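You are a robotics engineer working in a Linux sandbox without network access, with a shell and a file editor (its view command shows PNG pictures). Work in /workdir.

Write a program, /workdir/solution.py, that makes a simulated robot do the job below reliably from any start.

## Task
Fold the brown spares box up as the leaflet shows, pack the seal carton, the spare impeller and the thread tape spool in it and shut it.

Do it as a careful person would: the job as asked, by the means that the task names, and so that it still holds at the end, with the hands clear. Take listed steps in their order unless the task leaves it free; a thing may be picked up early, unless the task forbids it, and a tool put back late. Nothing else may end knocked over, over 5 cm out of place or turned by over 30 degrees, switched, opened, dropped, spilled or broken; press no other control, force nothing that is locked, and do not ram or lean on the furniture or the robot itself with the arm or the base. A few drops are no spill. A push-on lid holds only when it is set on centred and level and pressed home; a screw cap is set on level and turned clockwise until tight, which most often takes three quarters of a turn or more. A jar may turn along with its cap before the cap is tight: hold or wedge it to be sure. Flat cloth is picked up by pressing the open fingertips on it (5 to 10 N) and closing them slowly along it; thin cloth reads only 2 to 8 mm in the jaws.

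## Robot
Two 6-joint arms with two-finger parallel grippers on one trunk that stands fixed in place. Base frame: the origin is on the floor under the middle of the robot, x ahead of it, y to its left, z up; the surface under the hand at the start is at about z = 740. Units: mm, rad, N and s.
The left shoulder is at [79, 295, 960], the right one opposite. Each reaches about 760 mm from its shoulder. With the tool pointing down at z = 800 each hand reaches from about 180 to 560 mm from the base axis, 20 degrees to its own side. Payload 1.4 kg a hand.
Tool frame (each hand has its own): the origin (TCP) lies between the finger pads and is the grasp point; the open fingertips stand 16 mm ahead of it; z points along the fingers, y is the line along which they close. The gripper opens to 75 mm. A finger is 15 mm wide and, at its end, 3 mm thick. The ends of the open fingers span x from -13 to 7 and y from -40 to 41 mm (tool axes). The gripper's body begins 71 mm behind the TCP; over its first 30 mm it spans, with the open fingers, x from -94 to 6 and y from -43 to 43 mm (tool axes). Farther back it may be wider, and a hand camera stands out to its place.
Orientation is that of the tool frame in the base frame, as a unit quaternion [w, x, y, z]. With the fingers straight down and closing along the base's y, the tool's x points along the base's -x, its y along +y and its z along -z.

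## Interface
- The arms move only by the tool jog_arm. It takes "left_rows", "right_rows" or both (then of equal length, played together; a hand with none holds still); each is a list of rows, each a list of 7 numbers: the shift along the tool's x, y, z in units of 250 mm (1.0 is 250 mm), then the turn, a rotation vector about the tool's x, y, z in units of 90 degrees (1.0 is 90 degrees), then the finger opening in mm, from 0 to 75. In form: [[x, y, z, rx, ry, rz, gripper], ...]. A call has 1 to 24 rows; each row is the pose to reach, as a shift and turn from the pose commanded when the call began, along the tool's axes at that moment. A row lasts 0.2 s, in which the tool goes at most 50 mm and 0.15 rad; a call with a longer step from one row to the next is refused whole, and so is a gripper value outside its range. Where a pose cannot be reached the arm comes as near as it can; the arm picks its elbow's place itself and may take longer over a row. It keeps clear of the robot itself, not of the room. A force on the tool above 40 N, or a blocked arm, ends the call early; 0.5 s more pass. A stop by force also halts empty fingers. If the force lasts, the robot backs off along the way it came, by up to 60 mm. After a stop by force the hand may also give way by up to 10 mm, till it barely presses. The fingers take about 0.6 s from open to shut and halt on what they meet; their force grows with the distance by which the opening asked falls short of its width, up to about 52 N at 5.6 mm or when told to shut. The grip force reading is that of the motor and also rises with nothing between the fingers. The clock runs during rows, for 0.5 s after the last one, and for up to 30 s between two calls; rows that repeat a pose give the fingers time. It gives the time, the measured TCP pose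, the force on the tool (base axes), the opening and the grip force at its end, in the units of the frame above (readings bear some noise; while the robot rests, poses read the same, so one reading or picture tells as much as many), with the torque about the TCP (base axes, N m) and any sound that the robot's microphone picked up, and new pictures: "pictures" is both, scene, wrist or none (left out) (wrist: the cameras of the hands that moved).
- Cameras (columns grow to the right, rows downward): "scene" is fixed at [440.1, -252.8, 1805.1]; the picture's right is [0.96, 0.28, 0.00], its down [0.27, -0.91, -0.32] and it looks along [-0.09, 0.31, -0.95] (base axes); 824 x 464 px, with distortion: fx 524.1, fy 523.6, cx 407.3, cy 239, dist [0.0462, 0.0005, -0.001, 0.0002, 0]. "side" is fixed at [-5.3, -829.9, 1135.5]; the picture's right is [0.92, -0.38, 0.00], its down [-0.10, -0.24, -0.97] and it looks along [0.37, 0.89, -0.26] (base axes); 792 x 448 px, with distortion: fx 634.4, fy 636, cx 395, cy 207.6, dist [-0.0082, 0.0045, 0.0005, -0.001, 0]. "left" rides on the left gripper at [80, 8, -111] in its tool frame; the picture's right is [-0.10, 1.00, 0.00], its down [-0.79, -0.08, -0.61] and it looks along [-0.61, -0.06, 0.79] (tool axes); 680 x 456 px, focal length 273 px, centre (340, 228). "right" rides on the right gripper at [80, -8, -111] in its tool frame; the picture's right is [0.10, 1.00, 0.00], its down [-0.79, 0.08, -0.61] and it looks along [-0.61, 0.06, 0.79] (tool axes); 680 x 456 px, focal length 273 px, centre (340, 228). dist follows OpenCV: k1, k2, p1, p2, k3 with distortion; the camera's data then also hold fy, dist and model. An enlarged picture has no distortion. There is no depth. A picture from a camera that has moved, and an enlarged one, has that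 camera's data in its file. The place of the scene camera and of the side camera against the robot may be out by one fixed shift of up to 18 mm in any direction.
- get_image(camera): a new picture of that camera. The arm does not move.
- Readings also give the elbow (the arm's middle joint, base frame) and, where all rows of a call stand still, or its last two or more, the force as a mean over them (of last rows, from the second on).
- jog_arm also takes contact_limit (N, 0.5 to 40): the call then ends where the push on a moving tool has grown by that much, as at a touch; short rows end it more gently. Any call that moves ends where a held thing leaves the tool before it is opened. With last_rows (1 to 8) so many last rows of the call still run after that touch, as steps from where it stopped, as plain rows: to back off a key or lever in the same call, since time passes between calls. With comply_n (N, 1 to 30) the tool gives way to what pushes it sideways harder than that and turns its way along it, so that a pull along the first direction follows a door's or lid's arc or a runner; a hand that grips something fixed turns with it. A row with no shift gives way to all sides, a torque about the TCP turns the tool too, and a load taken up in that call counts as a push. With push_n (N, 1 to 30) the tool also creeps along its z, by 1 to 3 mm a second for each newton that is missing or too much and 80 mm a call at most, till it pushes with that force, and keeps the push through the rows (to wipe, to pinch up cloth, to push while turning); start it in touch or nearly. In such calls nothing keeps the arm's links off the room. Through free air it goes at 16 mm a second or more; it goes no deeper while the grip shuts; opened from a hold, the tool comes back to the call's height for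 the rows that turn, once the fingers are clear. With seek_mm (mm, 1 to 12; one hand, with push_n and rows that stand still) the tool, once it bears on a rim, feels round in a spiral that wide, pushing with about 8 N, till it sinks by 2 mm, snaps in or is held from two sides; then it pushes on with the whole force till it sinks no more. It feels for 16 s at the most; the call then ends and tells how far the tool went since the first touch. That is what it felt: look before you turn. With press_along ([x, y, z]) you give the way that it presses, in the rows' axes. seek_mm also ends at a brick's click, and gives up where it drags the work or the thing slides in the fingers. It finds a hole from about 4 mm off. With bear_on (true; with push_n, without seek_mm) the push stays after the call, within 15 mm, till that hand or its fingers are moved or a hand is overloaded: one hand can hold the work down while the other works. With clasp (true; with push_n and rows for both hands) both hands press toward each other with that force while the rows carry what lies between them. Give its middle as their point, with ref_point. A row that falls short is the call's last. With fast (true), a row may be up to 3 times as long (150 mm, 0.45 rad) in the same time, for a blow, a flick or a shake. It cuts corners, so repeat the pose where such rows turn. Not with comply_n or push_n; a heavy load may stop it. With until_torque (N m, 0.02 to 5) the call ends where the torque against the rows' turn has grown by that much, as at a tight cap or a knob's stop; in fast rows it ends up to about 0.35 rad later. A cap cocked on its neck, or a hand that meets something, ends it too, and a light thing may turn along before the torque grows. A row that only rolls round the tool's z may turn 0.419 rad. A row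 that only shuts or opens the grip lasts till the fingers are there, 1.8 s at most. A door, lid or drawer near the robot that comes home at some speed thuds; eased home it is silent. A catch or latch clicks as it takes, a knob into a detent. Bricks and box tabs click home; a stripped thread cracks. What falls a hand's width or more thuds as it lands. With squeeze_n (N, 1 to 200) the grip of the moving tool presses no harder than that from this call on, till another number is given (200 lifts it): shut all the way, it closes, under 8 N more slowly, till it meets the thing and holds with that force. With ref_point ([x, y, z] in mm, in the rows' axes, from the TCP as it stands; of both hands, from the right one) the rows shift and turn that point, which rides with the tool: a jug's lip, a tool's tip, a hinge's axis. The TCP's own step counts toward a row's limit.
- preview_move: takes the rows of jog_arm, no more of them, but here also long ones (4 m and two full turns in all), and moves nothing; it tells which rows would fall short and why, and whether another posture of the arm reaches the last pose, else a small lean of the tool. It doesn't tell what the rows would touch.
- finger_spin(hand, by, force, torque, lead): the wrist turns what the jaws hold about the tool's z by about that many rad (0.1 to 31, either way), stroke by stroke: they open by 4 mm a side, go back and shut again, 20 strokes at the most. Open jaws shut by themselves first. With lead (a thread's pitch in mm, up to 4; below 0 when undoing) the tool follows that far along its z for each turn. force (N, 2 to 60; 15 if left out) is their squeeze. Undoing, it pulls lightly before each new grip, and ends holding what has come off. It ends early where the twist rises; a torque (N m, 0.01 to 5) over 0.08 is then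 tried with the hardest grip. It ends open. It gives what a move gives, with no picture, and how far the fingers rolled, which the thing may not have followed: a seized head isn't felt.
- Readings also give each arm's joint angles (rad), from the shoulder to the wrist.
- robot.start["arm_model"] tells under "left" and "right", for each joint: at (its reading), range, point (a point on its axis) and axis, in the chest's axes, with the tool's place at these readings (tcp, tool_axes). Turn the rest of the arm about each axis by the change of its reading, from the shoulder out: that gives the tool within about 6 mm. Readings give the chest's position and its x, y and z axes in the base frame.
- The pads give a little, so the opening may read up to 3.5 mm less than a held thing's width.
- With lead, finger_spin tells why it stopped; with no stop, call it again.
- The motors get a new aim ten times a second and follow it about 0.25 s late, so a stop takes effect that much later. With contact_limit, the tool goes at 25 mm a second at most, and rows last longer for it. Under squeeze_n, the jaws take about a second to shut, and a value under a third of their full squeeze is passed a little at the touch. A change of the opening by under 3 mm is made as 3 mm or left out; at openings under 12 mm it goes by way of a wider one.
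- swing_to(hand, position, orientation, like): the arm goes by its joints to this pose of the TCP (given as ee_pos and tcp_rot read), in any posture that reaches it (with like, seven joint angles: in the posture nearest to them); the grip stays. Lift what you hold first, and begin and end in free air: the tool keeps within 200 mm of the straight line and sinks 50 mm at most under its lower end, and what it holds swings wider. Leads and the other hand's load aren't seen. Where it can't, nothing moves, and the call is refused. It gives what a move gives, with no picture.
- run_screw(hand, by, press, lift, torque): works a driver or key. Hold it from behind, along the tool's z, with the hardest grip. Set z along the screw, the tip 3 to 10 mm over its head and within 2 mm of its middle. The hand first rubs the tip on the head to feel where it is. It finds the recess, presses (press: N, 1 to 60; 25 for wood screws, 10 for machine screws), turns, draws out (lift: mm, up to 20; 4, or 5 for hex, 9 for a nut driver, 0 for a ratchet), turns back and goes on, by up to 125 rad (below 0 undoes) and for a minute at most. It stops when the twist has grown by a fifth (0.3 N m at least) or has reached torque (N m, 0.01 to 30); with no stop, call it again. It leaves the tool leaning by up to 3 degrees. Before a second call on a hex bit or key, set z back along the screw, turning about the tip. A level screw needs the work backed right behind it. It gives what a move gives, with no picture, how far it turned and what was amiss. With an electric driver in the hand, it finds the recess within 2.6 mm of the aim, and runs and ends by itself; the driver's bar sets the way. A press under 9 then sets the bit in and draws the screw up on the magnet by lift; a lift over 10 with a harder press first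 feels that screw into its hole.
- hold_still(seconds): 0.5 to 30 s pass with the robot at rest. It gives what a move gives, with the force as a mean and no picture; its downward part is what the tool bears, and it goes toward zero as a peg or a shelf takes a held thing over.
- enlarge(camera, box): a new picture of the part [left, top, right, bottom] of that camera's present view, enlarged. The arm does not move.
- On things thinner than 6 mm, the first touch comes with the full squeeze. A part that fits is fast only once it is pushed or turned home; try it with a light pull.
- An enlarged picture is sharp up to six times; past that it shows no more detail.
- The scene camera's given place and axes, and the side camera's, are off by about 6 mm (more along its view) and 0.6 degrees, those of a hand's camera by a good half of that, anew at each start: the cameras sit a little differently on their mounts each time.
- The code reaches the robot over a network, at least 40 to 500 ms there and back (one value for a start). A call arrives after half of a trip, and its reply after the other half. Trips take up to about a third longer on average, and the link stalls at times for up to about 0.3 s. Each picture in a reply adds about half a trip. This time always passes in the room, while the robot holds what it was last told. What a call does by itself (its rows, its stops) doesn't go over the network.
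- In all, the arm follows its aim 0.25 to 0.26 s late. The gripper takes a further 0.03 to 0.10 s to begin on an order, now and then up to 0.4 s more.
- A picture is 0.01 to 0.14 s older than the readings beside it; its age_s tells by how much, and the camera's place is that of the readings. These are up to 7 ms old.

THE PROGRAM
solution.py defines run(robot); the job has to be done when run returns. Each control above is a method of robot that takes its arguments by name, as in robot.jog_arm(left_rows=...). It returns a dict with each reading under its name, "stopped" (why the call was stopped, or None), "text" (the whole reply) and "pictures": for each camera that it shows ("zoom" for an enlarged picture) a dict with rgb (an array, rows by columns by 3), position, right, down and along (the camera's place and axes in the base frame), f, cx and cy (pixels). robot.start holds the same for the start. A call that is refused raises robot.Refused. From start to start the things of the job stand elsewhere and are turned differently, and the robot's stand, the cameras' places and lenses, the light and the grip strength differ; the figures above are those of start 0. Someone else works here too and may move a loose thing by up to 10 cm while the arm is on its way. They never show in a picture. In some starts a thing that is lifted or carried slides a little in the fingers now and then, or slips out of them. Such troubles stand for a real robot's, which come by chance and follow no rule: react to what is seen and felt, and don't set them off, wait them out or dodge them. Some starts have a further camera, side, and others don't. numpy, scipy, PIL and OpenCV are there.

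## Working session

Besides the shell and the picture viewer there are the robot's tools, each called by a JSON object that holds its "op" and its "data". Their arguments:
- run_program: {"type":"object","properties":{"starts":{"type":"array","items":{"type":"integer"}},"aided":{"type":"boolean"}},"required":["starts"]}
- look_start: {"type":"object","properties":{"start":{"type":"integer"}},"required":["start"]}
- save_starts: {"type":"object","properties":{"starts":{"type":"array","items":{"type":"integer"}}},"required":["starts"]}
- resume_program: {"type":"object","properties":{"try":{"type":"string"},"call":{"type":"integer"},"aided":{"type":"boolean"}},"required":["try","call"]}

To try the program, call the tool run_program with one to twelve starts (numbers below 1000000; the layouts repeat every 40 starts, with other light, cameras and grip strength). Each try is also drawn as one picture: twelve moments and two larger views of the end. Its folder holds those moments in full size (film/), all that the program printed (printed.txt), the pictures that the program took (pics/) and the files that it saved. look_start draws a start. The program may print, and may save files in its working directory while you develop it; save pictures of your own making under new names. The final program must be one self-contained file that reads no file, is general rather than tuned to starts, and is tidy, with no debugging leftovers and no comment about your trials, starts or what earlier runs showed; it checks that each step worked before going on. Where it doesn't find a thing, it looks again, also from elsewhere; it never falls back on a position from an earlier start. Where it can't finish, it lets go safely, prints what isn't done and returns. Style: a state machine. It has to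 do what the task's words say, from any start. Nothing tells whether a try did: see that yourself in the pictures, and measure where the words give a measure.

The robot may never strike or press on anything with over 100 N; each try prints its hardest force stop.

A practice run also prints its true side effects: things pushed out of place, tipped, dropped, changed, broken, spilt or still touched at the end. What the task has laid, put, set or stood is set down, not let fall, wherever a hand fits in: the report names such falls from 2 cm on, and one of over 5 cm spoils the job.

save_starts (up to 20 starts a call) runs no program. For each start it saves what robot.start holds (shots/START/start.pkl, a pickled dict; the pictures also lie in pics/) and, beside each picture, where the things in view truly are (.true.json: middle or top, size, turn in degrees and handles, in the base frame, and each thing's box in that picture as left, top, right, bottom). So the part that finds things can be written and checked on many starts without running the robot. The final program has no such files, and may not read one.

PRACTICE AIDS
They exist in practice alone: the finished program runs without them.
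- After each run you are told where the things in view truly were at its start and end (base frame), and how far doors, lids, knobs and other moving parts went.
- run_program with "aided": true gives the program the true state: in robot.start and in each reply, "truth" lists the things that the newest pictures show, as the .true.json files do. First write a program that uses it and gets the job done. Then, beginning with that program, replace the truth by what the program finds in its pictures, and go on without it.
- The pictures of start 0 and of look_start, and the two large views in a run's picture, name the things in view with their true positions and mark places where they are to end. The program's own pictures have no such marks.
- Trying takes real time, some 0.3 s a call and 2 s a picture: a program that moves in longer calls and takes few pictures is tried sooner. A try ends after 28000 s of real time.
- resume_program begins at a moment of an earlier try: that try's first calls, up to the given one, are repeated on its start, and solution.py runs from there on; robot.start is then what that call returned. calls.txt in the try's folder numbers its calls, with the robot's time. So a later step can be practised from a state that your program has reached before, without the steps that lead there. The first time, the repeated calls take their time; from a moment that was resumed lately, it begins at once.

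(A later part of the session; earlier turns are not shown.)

```bash
cd /workdir; sed -n 328,508p core.py
```

```text
        ab = d[..., :2] / np.maximum(d[..., 2:], 1)
        if self.lens is not None:
            k, r2, a, b = self.lens, (ab ** 2).sum(-1, keepdims=True), ab[..., :1], ab[..., 1:]
            ab = ab * (1 + k[0] * r2 + k[1] * r2 * r2) + np.concatenate(
                [2 * k[2] * a * b + k[3] * (r2 + 2 * a * a), k[2] * (r2 + 2 * b * b) + 2 * k[3] * a * b], -1)
        return ab * self.focal + self.centre

    def hide(self, points, place, axes, radius):
        """Marks what balls about these points cover."""
        depth = (points - place) @ axes[2]
        near = depth > 20
        for (u, v), d in zip(self.pixels(points[near], place, axes).clip(-9e3, 9e3), depth[near]):
            cv2.circle(self.hidden, (int(u), int(v)), int(self.focal[0] * radius / d) + 2, 1, -1)

    def hide_hull(self, points, place, axes):
        hull = cv2.convexHull(self.pixels(points, place, axes).clip(-3e3, 3e3).astype('i4'))
        cv2.fillConvexPoly(self.hidden, hull, 1)
        cv2.polylines(self.hidden, [hull], True, 1, 12)

    def on_plane(self, pixels, height, place, axes):
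        """Where the rays through these pixels meet a level plane."""
        ab = (np.asarray(pixels, float) - self.centre) / self.focal
        if self.lens is not None:
            ab = ab / (1 + self.lens[0] * (ab ** 2).sum(-1, keepdims=True) / (1 + 2 * self.lens[0] * (ab ** 2).sum(-1, keepdims=True)))
        rays = ab @ axes[:2] + axes[2]
        return place + rays * (height - place[2]) / np.minimum(rays[..., 2:], -1e-3)

    def match(self, evidence, inside, outside, near, reach, steps, place, axes):
        """The place (x, y, yaw) within reach of `near` at which points inside and outside a thing best suit a picture of evidence."""
        evidence = np.pad(np.where(self.hidden, 0, evidence), 1)
        points, signs = np.vstack([inside, outside]), np.r_[np.ones(len(inside)), -np.ones(len(outside))]
        for step in steps:
            shifts = np.stack(np.meshgrid(*[np.arange(-r, r + 1, step) for r in reach[:2]], 0), -1).reshape(-1, 1, 3) + [*near[:2], BENCH]
            yaws, scores = near[2] + np.arange(-reach[2], reach[2] + 1e-3, step / 150), []
            for yaw in yaws:
                u, v = np.clip(self.pixels(points @ turn(Z, yaw).T + shifts, place, axes) + 1.5, 0, np.array(evidence.shape[::-1]) - 1).astype(int).T
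                scores.append(signs @ evidence[v, u] / len(signs))
            i, j = np.unravel_index(np.argmax(scores), np.shape(scores))
            near, reach = np.array([*shifts[j, 0, :2], yaws[i]]), (step, step, step / 150)
        return near, scores[i][j]

    def seek(self, pixels, normals, reach):
        """How far along each normal the card ends, and how sharply."""
        steps = np.arange(-reach - 2, reach + 3)
        where = (pixels[:, None] + steps[None, :, None] * normals[:, None]).transpose(2, 0, 1)[::-1]
        along = (normals * [1, -1]).T[:, :, None]
        brown = np.mean([map_coordinates(self.brown, where + k * along, order=1, mode='nearest') for k in (-4, -2, 0, 2, 4)], 0)
        fall = brown[:, :-2] - brown[:, 2:]
        fall[map_coordinates(self.hidden, where, order=0, mode='nearest')[:, 1:-1] > 0] = 0
        beyond = np.mean([map_coordinates(self.card, where + k * normals.T[::-1, :, None], order=1, mode='nearest') for k in (3, 5, 7)], 0)
        steps = steps[1:-1]
        best = (fall * np.interp(beyond[:, 1:-1], [0, .9], [1, .2]) * np.exp(-.35 * (steps / reach) ** 2))[:, 1:-1].argmax(1) + 1
        a, b, c = (fall[np.arange(len(fall)), best + k] for k in (-1, 0, 1))
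        return steps[best] + np.clip(.5 * (a - c) / np.minimum(a - 2 * b + c, -1e-6), -.5, .5), b

    def finger_apex(self, near):
        """The end of the dark finger that is expected at this pixel, or None."""
        x, y = int(near[0]) - 25, int(near[1]) - 20
        patch = cv2.GaussianBlur(self.rgb[y:y + 60, x:x + 50].astype('f4'), (0, 0), .6)
        patch = cv2.resize(patch, None, fx=4, fy=4, interpolation=cv2.INTER_CUBIC).max(2)
        dark, bright = np.percentile(patch[-40:], 15), np.percentile(patch[:60], 30)
        mask = cv2.morphologyEx((patch < (dark + bright) / 2).astype('u1'), cv2.MORPH_OPEN, np.ones((7, 7)))
        count, labels, stats, _ = cv2.connectedComponentsWithStats(mask)
        if count < 2 or bright < 1.5 * dark:
            return None
        rows, columns = np.nonzero(labels == 1 + np.argmax(stats[1:, 4]))
        top = rows.min()
        if top < 6:
            return None
        return np.array([x + (columns[rows < top + 8].mean() + .5) / 4 - 1, y + (top + .5) / 4 - 1])


class Belief:
    """A Kalman filter for the joints' offsets, the cameras' mounts, the box's place and its creases' angles."""

    OFFSET = {'left': slice(0, 6), 'right': slice(6, 12)}
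    PLAY = {'left': slice(12, 18), 'right': slice(18, 24)}
    MOUNT = {'left': slice(24, 30), 'right': slice(30, 36), 'scene': slice(36, 42)}
    BOX = slice(42, 45)
    CREASE = {name: 45 + i for i, name in enumerate(NAMES[1:])}
    SLACK = np.r_[[.008] * 12, [0] * 12, [1.5, 1.5, 1.5, .004, .004, .004] * 3, 4, 4, .015, [2] * 14]    # for doubt in the model
    APEXES = np.array([[5.7, -39.55, 16.5], [5.7, 39.55, 16.5]])

    def __init__(self):
        offsets, mount = rad([1.2, 1.2, 1.2, 2.2, 2, 2.2]), [3, 3, 4.5, .007, .007, .007]
        self.x = np.zeros(59)
        self.P = np.diag(np.r_[offsets, offsets, [1e-4] * 12, mount, mount, [12, 12, 14, .011, .011, .011],
                               [300, 300, 3], [.1] * 14] ** 2)

    def renew(self, index, value, spread):
        """Forgets what was known about some entries."""
        self.x[index] = value
        self.P[index, :] = 0
        self.P[:, index] = 0
        index = np.arange(len(self.x))[index]
        self.P[index, index] = np.square(spread)

    def expect(self, spread=8, **angles):
        for name, angle in angles.items():
            self.renew(self.CREASE[name], angle, spread)

    def box_nudged(self, shift=6, angle=2):
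        self.P[self.BOX, self.BOX] += np.diag([shift, shift, rad(angle)]) ** 2

    def offsets(self, hand, x=None):
        x = self.x if x is None else x
        return x[self.OFFSET[hand]] + x[self.PLAY[hand]]

    def box(self, x=None):
        bx, by, yaw = (self.x if x is None else x)[self.BOX]
        return turn(Z, yaw), np.array([bx, by, BENCH])

    def angles(self, x=None):
        x = self.x if x is None else x
        return {name: x[i] for name, i in self.CREASE.items()}

    def spread(self, name):
        return np.sqrt(self.P[self.CREASE[name], self.CREASE[name]])

    def camera(self, view, x=None):
        """The true place and axes of a view's camera."""
        x = self.x if x is None else x
        mount = x[self.MOUNT[view.camera]]
        if view.camera == 'scene':
            return view.place + mount[:3], view.axes @ exp_rot(mount[3:]).T
        p, R = view.chain.links(view.q + self.offsets(view.camera, x))[:2]
        return p + R @ (view.mount + mount[:3]), view.mount_axes @ (R @ exp_rot(mount[3:])).T

    def jacobian(self, measure, x, entries):
        base, J = measure(x), None
        for i in entries:
            moved = x.copy()
            step = 1e-3 * np.sqrt(self.P[i, i]) + 1e-7
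            moved[i] += step
            J = np.zeros((len(base), len(x))) if J is None else J
            J[:, i] = (measure(moved) - base) / step
        return base, J

    def posterior(self, J, weights, P):
        return np.linalg.solve(np.eye(len(P)) + P @ (J.T * weights) @ J, P)

    def update(self, measure, seen, noise, entries, gate=4):
        """Takes in a measurement unless it is too unlikely."""
        base, J = self.jacobian(measure, self.x, entries)
        error = seen - base
        if error @ np.linalg.solve(J @ self.P @ J.T + noise ** 2 * np.eye(len(error)), error) > gate ** 2:
            return False
        self.P = self.posterior(J, noise ** -2, self.P)
        self.x = self.x + self.P @ J.T @ error / noise ** 2
        return True

    def see_fingers(self, view):
        """The open fingertips show how the camera sits on the hand."""
        index = self.MOUNT[view.camera]

        def measure(x):
            return view.pixels(self.APEXES, view.mount + x[index][:3], view.mount_axes @ exp_rot(x[index][3:]).T).ravel()

        seen = [view.finger_apex(near) for near in measure(self.x).reshape(2, 2)]
        return all(s is not None for s in seen) and self.update(
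            measure, np.ravel(seen), 0.8, range(index.start, index.stop))

    def rim_pixels(self, view, x, panel, points):
        Rb, tb = self.box(x)
        poses = list(panel_poses(self.angles(x)).values())
        R, t = np.array([p[0] for p in poses])[panel], np.array([p[1] for p in poses])[panel]
        return view.pixels((np.einsum('nij,nj->ni', R, points) + t) @ Rb.T + tb, *self.camera(view, x))

    def silhouette(self, view, x):
        """Rim points at which the card should stand against something else, with their picture normals."""
        (Rb, tb), (place, axes), poses = self.box(x), self.camera(view, x), panel_poses(self.angles(x))
        eye, panel = Rb.T @ (place - tb), RIM[:, 0].astype(int)
        R, t = (np.array([p[k] for p in poses.values()])[panel] for k in (0, 1))
        out, up = np.einsum('nij,nj->ni', R[:, :, :2], RIM[:, 3:]), R[:, :, 2]
        rays = np.einsum('nij,nj->ni', R[:, :, :2], RIM[:, 1:3]) + t + up * CARD / 2 - eye
        face = np.where((rays * out).sum(1) * (rays * up).sum(1) < 0, 1, -1)[:, None]
        points, rays = np.c_[RIM[:, 1:3], (1 + face) * CARD / 2], rays + face * up * CARD / 2
        across, depth = np.cross(rays, np.cross(out, up)), rays @ Rb.T @ axes[2]
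        across *= (np.sign((across * (out + face * up)).sum(1)) * np.maximum(depth / view.focal[0], .6)
                   / (np.linalg.norm(across, axis=1) + 1e-9))[:, None]
        pixels, beside = (view.pixels((eye + r) @ Rb.T + tb, place, axes) for r in (rays, rays + across))
```

```bash
cd /workdir; sed -n 1,400p job.py
```

```text
from itertools import compress, islice, product
from scipy.ndimage import distance_transform_edt
from scipy.sparse import csr_matrix
from scipy.sparse.csgraph import dijkstra
from core import *
from sv import *

# ---------------------------------------------------------------- ways of laying a hand on the box
# A pose is the place of the fingertips and the tool's axes, in the box frame.

FLAT_WIDTH = {'L': 54.7, 'R': 54.7, 'F': 55, 'I': 52.6, 'flap': 46.1, 'LW': 46, 'RW': 46}


def sin(angle):
    return np.sin(rad(angle))


def cos(angle):
    return np.cos(rad(angle))


def heading(angle):
    return np.array([cos(angle), sin(angle), 0])


def between(a, b, step):
    """Values from after a up to b, no more than step apart."""
    return np.linspace(a, b, int(abs(b - a) / step) + 2)[1:]


def springs_back_to(angle):
    """Where a crease comes to rest after it was held at this angle."""
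    return 0.635 * angle - 6


class Way:
    """One way to do a step: its cost, its telling poses with their finger openings, and the panels it touches."""

    cost, touches, rests = 0, (), ('base',)
    held = None     # how many of the poses are taken while the other hand holds the box

    def keys(self):
        raise NotImplementedError


class Across(Way):
    """The jaws across the crease of a panel that lies flat: x runs outward from the crease, w up."""

    def __init__(self, name, side, lean, along=0):
        _, point, out, _ = PANELS[name]
        self.name, self.width, self.out = name, FLAT_WIDTH[name], np.array([*out, 0.])
        self.axis = np.cross(self.out, Z)
        self.origin = np.array([*point, 6 * abs(sin(lean))]) + along * self.axis
        self.R = upright(side * self.axis, lean)
        self.outer = np.sign(self.R[:, 1] @ self.out)
        self.cost, self.touches, self.rests = 0.3 * abs(lean), (name,), ('base', name)
        self.label = (name, side, lean, along)

    def pose(self, x, w, tilt, y=0):
        """The point that lies y outward of the middle between the tips is at (x, w); the hand tilts inward."""
        R = turn(self.axis, rad(tilt)) @ self.R
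        return self.origin + x * self.out + w * Z - y * self.outer * R[:, 1], R

    def polar(self, radius, angle):
        """The shut fingers lie along the panel."""
        return self.pose(radius * cos(angle), CARD / 2 + radius * sin(angle), angle - 90)


class Pinch(Across):
    """The inner finger holds the crease down while the outer one takes the edge up."""

    TILT = 44

    def keys(self):
        return [(self.pose(20, 30, -4), 75), (self.pose(20, 0, -4), 75), (self.pose(0, 3, Pinch.TILT, -26), 52),
                (self.pose(5, 45, 5, -37), 75)]


class Swing(Across):
    """The fingers take the lifted edge by its faces and turn it past upright."""

    TILT, FULL, FLAP, PART = -25, 149, 124, 104

    def __init__(self, name, side, lean, top):
        super().__init__(name, side, lean)
        self.top, self.cost = top, self.cost + 22 * (top == self.PART)
        self.label += (top,)

    def viewing(self):
        return self.pose(-25, 85, 15)

    def keys(self):
        return [(self.pose(self.width + 14, 40, self.TILT, 16), 32), (self.pose(self.width - 8, 6, self.TILT, 16), 32),
                *[(self.polar(self.width - 14, angle), 3) for angle in between(90, self.top, 35)],
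                (self.polar(self.width + 15, 80), 40), (self.viewing(), 75)]


class Stand(Swing):
    """A pinch and then a swing."""

    def keys(self):
        return Pinch.keys(self) + super().keys()


class Grasp(Way):
    """The fingers take a standing side, ear or wing by its faces from above."""

    GAP = 36

    def __init__(self, name, angles, flip, lean):
        self.name, self.angles, self.touches, self.cost = name, angles, (name, name[0]), 0.3 * abs(lean)
        up = np.array([1. if name[0] == 'R' else -1., 0, 0])
        self.point = np.array({'': (123, 0), 'B': (123, 103), 'F': (123, -103), 'W': (108, 196)}[name[1:]] + (CARD / 2,)) * [up[0], 1, 1]
        self.R = turn(Z, rad(lean)) @ np.array([flip * Y, np.cross(-up, flip * Y), -up]).T
        self.label = (name, flip, lean)

    def pose(self, back=0, **angles):
        R, t = panel_poses({**self.angles, **angles})[self.name]
        return R @ (self.point - back * self.R[:, 2]) + t, R @ self.R

    def keys(self):
        return [(self.pose(40), self.GAP), (self.pose(), self.GAP)]


class EarTurn(Grasp):
    """The jaws come down already turned a little; shutting them brings the ear there."""

    SIDE, FIRST, TOP = 87, 22, 148

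    def at(self, angle, back=0):
        return self.pose(back, **{self.name[0]: self.SIDE, self.name: angle})

    def start(self):
        return min(self.angles[self.name] + self.FIRST, max(self.angles[self.name], 45))

    def first(self, back=0):
        return self.pose(back, **{self.name: self.start()})

    def keys(self):
        return [(self.first(40), 62), (self.first(), 62), (self.at(80), 3), (self.at(self.TOP), 3), (self.at(80, 40), 24)]


class Lift(Grasp):
    """A wing serves as the handle by which the lid and the back wall come off the bench."""

    TOP = 60

    def __init__(self, name, angles, flip, lean):
        super().__init__(name, angles, flip, lean)
        self.touches, self.rests = (name,), ('base', 'B')

    def keys(self):
        return super().keys() + [(self.pose(B=self.TOP), 3), (self.pose(40, B=springs_back_to(self.TOP)), self.GAP)]


class WallGrasp(Way):
    """The fingers take the finished front wall by its faces."""

    GAP, touches = 36, ('F', 'T', 'I', 'LF', 'RF')

    def __init__(self, u, flip, lean):
        self.tip, self.R, self.cost = np.array([u, -63, 38.]), upright(flip * X, lean), 0.2 * abs(lean)
        self.label = ('wall', u, flip, lean)

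    def pose(self, back=0):
        return self.tip - back * self.R[:, 2], self.R

    def keys(self):
        return [(self.pose(45), self.GAP), (self.pose(), self.GAP)]


def wall_grasps():
    return [WallGrasp(flip * u, flip, lean) for flip in (1, -1) for u in (0, 45) for lean in (-15, 0, 18, 36)]


class Shut(Way):
    """The jaws straddle the lid's far crease. The rear finger pushes the lid over, the front one bends the flap inward."""

    # the angles of the back wall and of the lid, the hand's tilt toward the front, the opening
    RAISE = np.array([(20, 0, -35, 75), (88, 0, -35, 75), (90, 12, -40, 75)])
    CLOSE = np.array([(90, 12, -40, 75), (90, 12, -40, 56), (90, 12, -31, 46), (90, 12, -22, 37), (91, 40, 7, 37), (90, 74, 40, 37), (90, 74, 25, 44),
                      (90, 76, 5, 58), (90, 93, 0, 60)])
    REACH, touches, held = 31, ('lid', 'flap', 'LW', 'RW', 'F', 'T', 'I', 'LF', 'RF'), 4

    def __init__(self, angles, side, lean, u):
        self.start, self.u, self.cost = (angles['B'], angles['lid'], -35, 75), u, 0.3 * abs(lean) + 0.1 * abs(u)
        self.R, self.lower = upright(side * X, lean), 6 * abs(sin(lean))
        self.rear = np.sign(self.R[1, 1])
        self.label = ('shut', side, lean, u)

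    def at(self, wall, lid, tilt, gap, back=0):
        R, t = panel_poses({'B': wall, 'lid': lid})['lid']
        tool, slope = turn(X, rad(tilt)) @ self.R, turn(X, rad(max(wall + lid, 90 + tilt)))
        rear_tip = R @ [self.u, 244.5, CARD / 2] + t - slope @ [0, self.REACH, CARD / 2] + (self.lower + back) * turn(X, rad(tilt))[:, 2]
        return rear_tip - self.rear * gap / 2 * tool[:, 1], tool

    def keys(self):
        return [(self.at(*self.start, 70), 75), *[(self.at(*k), k[3]) for k in (self.start, *self.CLOSE[[0, 3, 4, 5, 8]])],
                (self.at(*self.CLOSE[-1], 60), 75)]


class Hold(Way):
    """Both fingertips press the blank on the bench."""

    GAP = 70

    def __init__(self, panel, v, direction, lean):
        self.tip = np.array([0, v, CARD + 6 * abs(sin(lean))])
        self.R, self.cost, self.rests = upright(heading(direction), lean), 0.15 * abs(lean), ('base', panel)
        self.label = (panel, v, direction, lean)

    def pose(self, up=0):
        return self.tip + up * Z, self.R

    def keys(self):
        return [(self.pose(30), self.GAP), (self.pose(), self.GAP)]


def holds(*spots):
    return [Hold(*spot, direction, lean) for spot in spots for direction in range(0, 360, 30) for lean in (-15, 0, 20, 36)]


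class Roll(Across):
    """The front wall: it is pushed up, its top crease is broken, and its inner wall is rolled over."""

    # the wall's angle, that of both top creases together, the hand's tilt, the opening, the push inward and downward
    RISE = np.array([(0, 22, -28, 0, 0, 0), (15, 38, -28, 0, 1.5, -1), (35, 45, -25, 0, 2, -.5), (60, 42, -20, 0, 2, .5),
                     (85, 40, -15, 0, 2, 1.5)])
    TUCK = np.array([(25, 68, -20, 0, 0, 0), (45, 85, -20, 30, 2, 1), (65, 92, -18, 55, 2, 2), (85, 98, -12, 56, 2, 3), (90, 115, -4, 50, 1, 4),
                     (90, 135, 0, 40, 0, 4)])
    LOW, TOP = 14, 100

    def __init__(self, side, lean):
        super().__init__('F', side, lean)
        self.touches, self.rests = ('F', 'T', 'I', 'LF', 'RF'), ('base', 'F', 'I')

    def at(self, wall, bend, tilt, gap, off=0):
        """The inner fingertip on the inner wall, near its edge."""
        def ray(angle):
            return np.array([cos(angle), sin(angle)])
        slope = wall + bend
        edge = 55 * ray(wall) + 6.9 * ray(wall + np.interp(bend, [45, 68, 110], [10, 55, 88])) + 52.6 * ray(slope) + 1.5 * ray(slope - 90) + [0, 1.5]
        back = min(11, edge[1] - 6) * ray(max(slope, 102 + tilt)) if slope < 180 else 11 * ray(slope)
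        return self.pose(*(edge - back + [off, 0]), tilt, -gap / 2 - 1.5 * (slope < 180)), gap

    def deep(self, wall, top, back=0):
        """The jaws hold the inner wall and the wall's top as one; their tips lie at the top crease."""
        slope = wall + top
        return self.pose(55.5 * cos(wall) + back * cos(slope), 1.5 + 55.5 * sin(wall) + back * sin(slope), slope - 90)

    def keys(self):
        return ([self.at(0, 45, -28, 0, 25)] + [self.at(*k[:4]) for k in (*self.RISE[::2], *self.TUCK[1::2])] + [(self.pose(-3.5, w, 0), 40) for w in (7, 80)]
                + [(self.deep(52, 22, 80), 40), (self.deep(self.LOW, self.TOP), 3)])


def place_frames(places):
    """Rotations and shifts of box frames from rows of x, y and yaw."""
    c, s, zero = np.cos(places[:, 2]), np.sin(places[:, 2]), np.zeros(len(places))
    return np.stack([c, -s, zero, s, c, zero, zero, zero, zero + 1], -1).reshape(-1, 3, 3), np.c_[places[:, :2], zero + BENCH]


def outline_of(points, step=None):
    """The points that stand out when seen from above; with a step, the outermost one of each strip."""
    if step is None:
        return points[cv2.convexHull(points[:, :2].astype('f4'), returnPoints=False).ravel()]
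    strips = [(points[points[:, 1 - k] // step == strip], k) for k in (0, 1) for strip in np.unique(points[:, 1 - k] // step)]
    return np.array([strip[end(strip[:, k])] for strip, k in strips for end in (np.argmin, np.argmax)])


# ---------------------------------------------------------------- where to do a step

class Planner:
    """Finds a hand and a way for a step, a place for the box at which there is one, and a route to that place."""

    AXES = np.arange(220, 680, 20), np.arange(-380, 400, 20), rad(np.arange(0, 360, 10))
    CORNER, VOXEL, VOXELS = np.array([-100, -800, BENCH]), 8, (140, 200, 48)
    LEVER = np.array([1, 1, 170])       # a turn of one radian counts as so many millimetres

    def __init__(self, rig):
        self.rig, self.belief = rig, rig.belief
        self.edge = 150
        self.rest = {hand: (np.array([250, y, 960.]), upright(-X)) for hand, y in zip(HANDS, (480, -480))}
        self.resting = {hand: arm.chain.surface(arm.chain.solve(*self.rest[hand]), 75, KEPT_CLEAR) for hand, arm in rig.arms.items()}
        self.field = self.things = None

    def voxels(self, points):
        return tuple(np.moveaxis(np.clip((points - self.CORNER) / self.VOXEL + .5, 0, np.array(self.VOXELS) - 1).astype(int), -1, 0))

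    def map_room(self):
        """Maps how far each point lies from the robot's trunk and from the things on the bench."""
        empty, self.things = np.ones(self.VOXELS, bool), cKDTree(np.vstack([self.CORNER, *self.rig.obstacles.values()]))
        empty[self.voxels(self.things.data)] = False
        points = np.moveaxis(np.indices(self.VOXELS), 0, -1) * self.VOXEL + self.CORNER
        self.field = np.minimum(distance_transform_edt(empty) * self.VOXEL, trunk_distance(points))

    def room(self, points, places):
        """How far points that go with the box stay from all else."""
        R, t = place_frames(places)
        return self.field[self.voxels(points @ R.transpose(0, 2, 1) + t[:, None])].min(1)

    def on_bench(self, places, names):
        R, t = place_frames(places)
        return (R[:, 0, :2] @ np.vstack([PANELS[name][3] for name in names]).T + t[:, :1]).min(1) > self.edge - 5

    def free(self, places):
        """How much room the box has at these places; none where it would not lie safely on the bench."""
        points = panel_points(self.belief.angles())
        points = np.vstack([points[::60], outline_of(points), outline_of(points[points[:, 2] < 12], 20)])
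        return np.where(self.on_bench(places + [25, 0, 0], ('base', 'B')), self.room(points, places), -1)

    def clear_of_box(self, ways):
        """Those ways in which the hand keeps off the panels that it is not to touch."""
        angles, trees, kept = self.belief.angles(), {}, []
        for way in ways:
            if way.touches not in trees:
                points = panel_points(angles, [name for name in NAMES if name not in way.touches])
                trees[way.touches] = cKDTree(np.vstack([points[points[:, 2] > 12], [0, 0, 1e4]]))
            poses, way.gaps = zip(*way.keys())
            way.tips, way.turns = map(np.array, zip(*poses))
            hands = np.array([(hand_points(gap) - TIP * Z) @ R.T + tip for (tip, R), gap in zip(poses, way.gaps)])
            way.points, way.while_held = hands.reshape(-1, 3), hands[:way.held].reshape(-1, 3)
            room = trees[way.touches].query(way.points, distance_upper_bound=20)[0].min()
            if room > 6 and hands[:, -len(HAND_BODY):, 2].min() > 10:
                way.penalty = way.cost + 20 - min(room, 20)
                way.outline = np.vstack([outline_of(way.points[way.points[:, 2] < top]) for top in (way.points[:, 2].min() + 25, 125, 999)
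                                         if top > way.points[:, 2].min()])
                kept.append(way)
        return kept

    def pair(self, ways, holding):
        """Notes for each way which holds leave it room."""
        for way in ways:
            tree = cKDTree(way.while_held)
            way.holds = np.array([tree.query(hold.points[::3], distance_upper_bound=30)[0].min() > 22 for hold in holding], bool)

    def joints(self, hand, way, places):
        R, t = place_frames(places)
        q, slack = self.rig.arms[hand].chain.inverse(way.tips @ R.transpose(0, 2, 1) + t[:, None], R[:, None] @ way.turns,
                                                     self.belief.offsets(hand))
        return q, slack.min(1)

    def reaches(self, hand, ways, places, wanted):
        """For each way and place, whether the hand gets there."""
        good = np.zeros((len(ways), len(places)), bool)
        for row, way in zip(good, ways):
            left = np.flatnonzero(self.on_bench(places - [100 * wanted, 0, 0], way.rests))
            left = left[self.joints(hand, way, places[left])[1] > wanted]
            row[left] = self.room(way.outline, places[left]) > 8 + 70 * wanted
        return good

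    def ranked(self, hand, ways, place, avoid, wanted):
        """The ways that this hand can take at a place, the best first, each with its worth and the arm's joints."""
        trees = self.things, cKDTree(avoid)
        tried = [(way, *self.joints(hand, way, place)) for way, good in zip(ways, self.reaches(hand, ways, place, wanted)) if good[0]]
        for way, q, slack in sorted(tried, key=lambda entry: entry[0].penalty - min(100 * entry[2][0], 30))[:20]:
            room = min(self.rig.clearance(hand, k, gap, trees, False) for k, gap in zip(q[0], way.gaps))
            if room > 8 + 70 * wanted:
                yield min(100 * slack[0], 30) - way.penalty + min(room - 30, 0), way, q[0]

    def at(self, place, ways, holding, wanted):
        """The working hand, its way and the other hand's hold; or None."""
        place, choices = np.atleast_2d(place), []
        for hand in HANDS:
            for worth, way, q in islice(self.ranked(hand, ways, place, self.resting[other(hand)], wanted), 3):
                if not holding:
                    choices.append((worth, hand, way, None))
                    continue
                swept = np.vstack([self.rig.arms[hand].chain.surface(k, gap, KEPT_CLEAR) for k, gap in zip(q[:way.held], way.gaps)])
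                holds_left = list(compress(holding, way.holds))
                choices += [(min(worth, other_worth), hand, way, hold) for other_worth, hold, _ in
                            islice(self.ranked(other(hand), holds_left, place, swept, wanted), 3)]
        return max(choices, key=lambda choice: choice[0])[1:] if choices else None

    def change(self, start, goal):
        change = goal - start
        change[..., 2] = (change[..., 2] + np.pi) % (2 * np.pi) - np.pi
        return change

    def standing_sides(self):
        return [name for name in 'LR' if self.belief.angles()[name] > 48]

    def routes(self):
        """The cost of sliding the box to each place of a grid, and each place's forerunner. Only a standing side turns it."""
        here, turns = self.belief.x[Belief.BOX], (-1, 0, 1) if self.standing_sides() else (0,)
        self.grid = np.stack(np.meshgrid(*self.AXES, indexing='ij'), -1).reshape(-1, 3) + [0, 0, here[2]]
        room, shape = self.free(self.grid), [len(axis) for axis in self.AXES]
        reached = np.min([np.linalg.norm(self.grid[:, :2] - arm.chain.foot[:2], axis=1) for arm in self.rig.arms.values()], 0) < 640
        distance = np.linalg.norm(self.change(here, self.grid) * self.LEVER, axis=1)
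        usable = reached & (room >= np.minimum(max(self.free(here[None])[0], 0) + distance / 8 - 4, 14))
        cells, index = np.indices(shape).reshape(3, -1).T, np.arange(len(room))
        near = np.flatnonzero(usable & (distance < 45) & np.isin((cells[:, 2] + 1) % shape[2] - 1, turns))
        links = [(np.full(len(near), len(room)), near, distance[near] + 1)]
        for step in product((-1, 0, 1), (-1, 0, 1), turns):
            to = np.ravel_multi_index((cells + step).T, shape, mode=('clip', 'clip', 'wrap'))
            keep = usable & usable[to] & (to != index)
            length = np.linalg.norm(self.change(self.grid[keep], self.grid[to[keep]]) * self.LEVER, axis=1)
            links.append((index[keep], to[keep], length * np.interp(room[to[keep]], [10, 35], [3, 1])))
        source, target, cost = map(np.concatenate, zip(*links))
        cost, before = dijkstra(csr_matrix((cost, (source, target)), (len(room) + 1,) * 2), indices=len(room), return_predecessors=True)
        return np.where(room > 16, cost[:-1], np.inf), before
```

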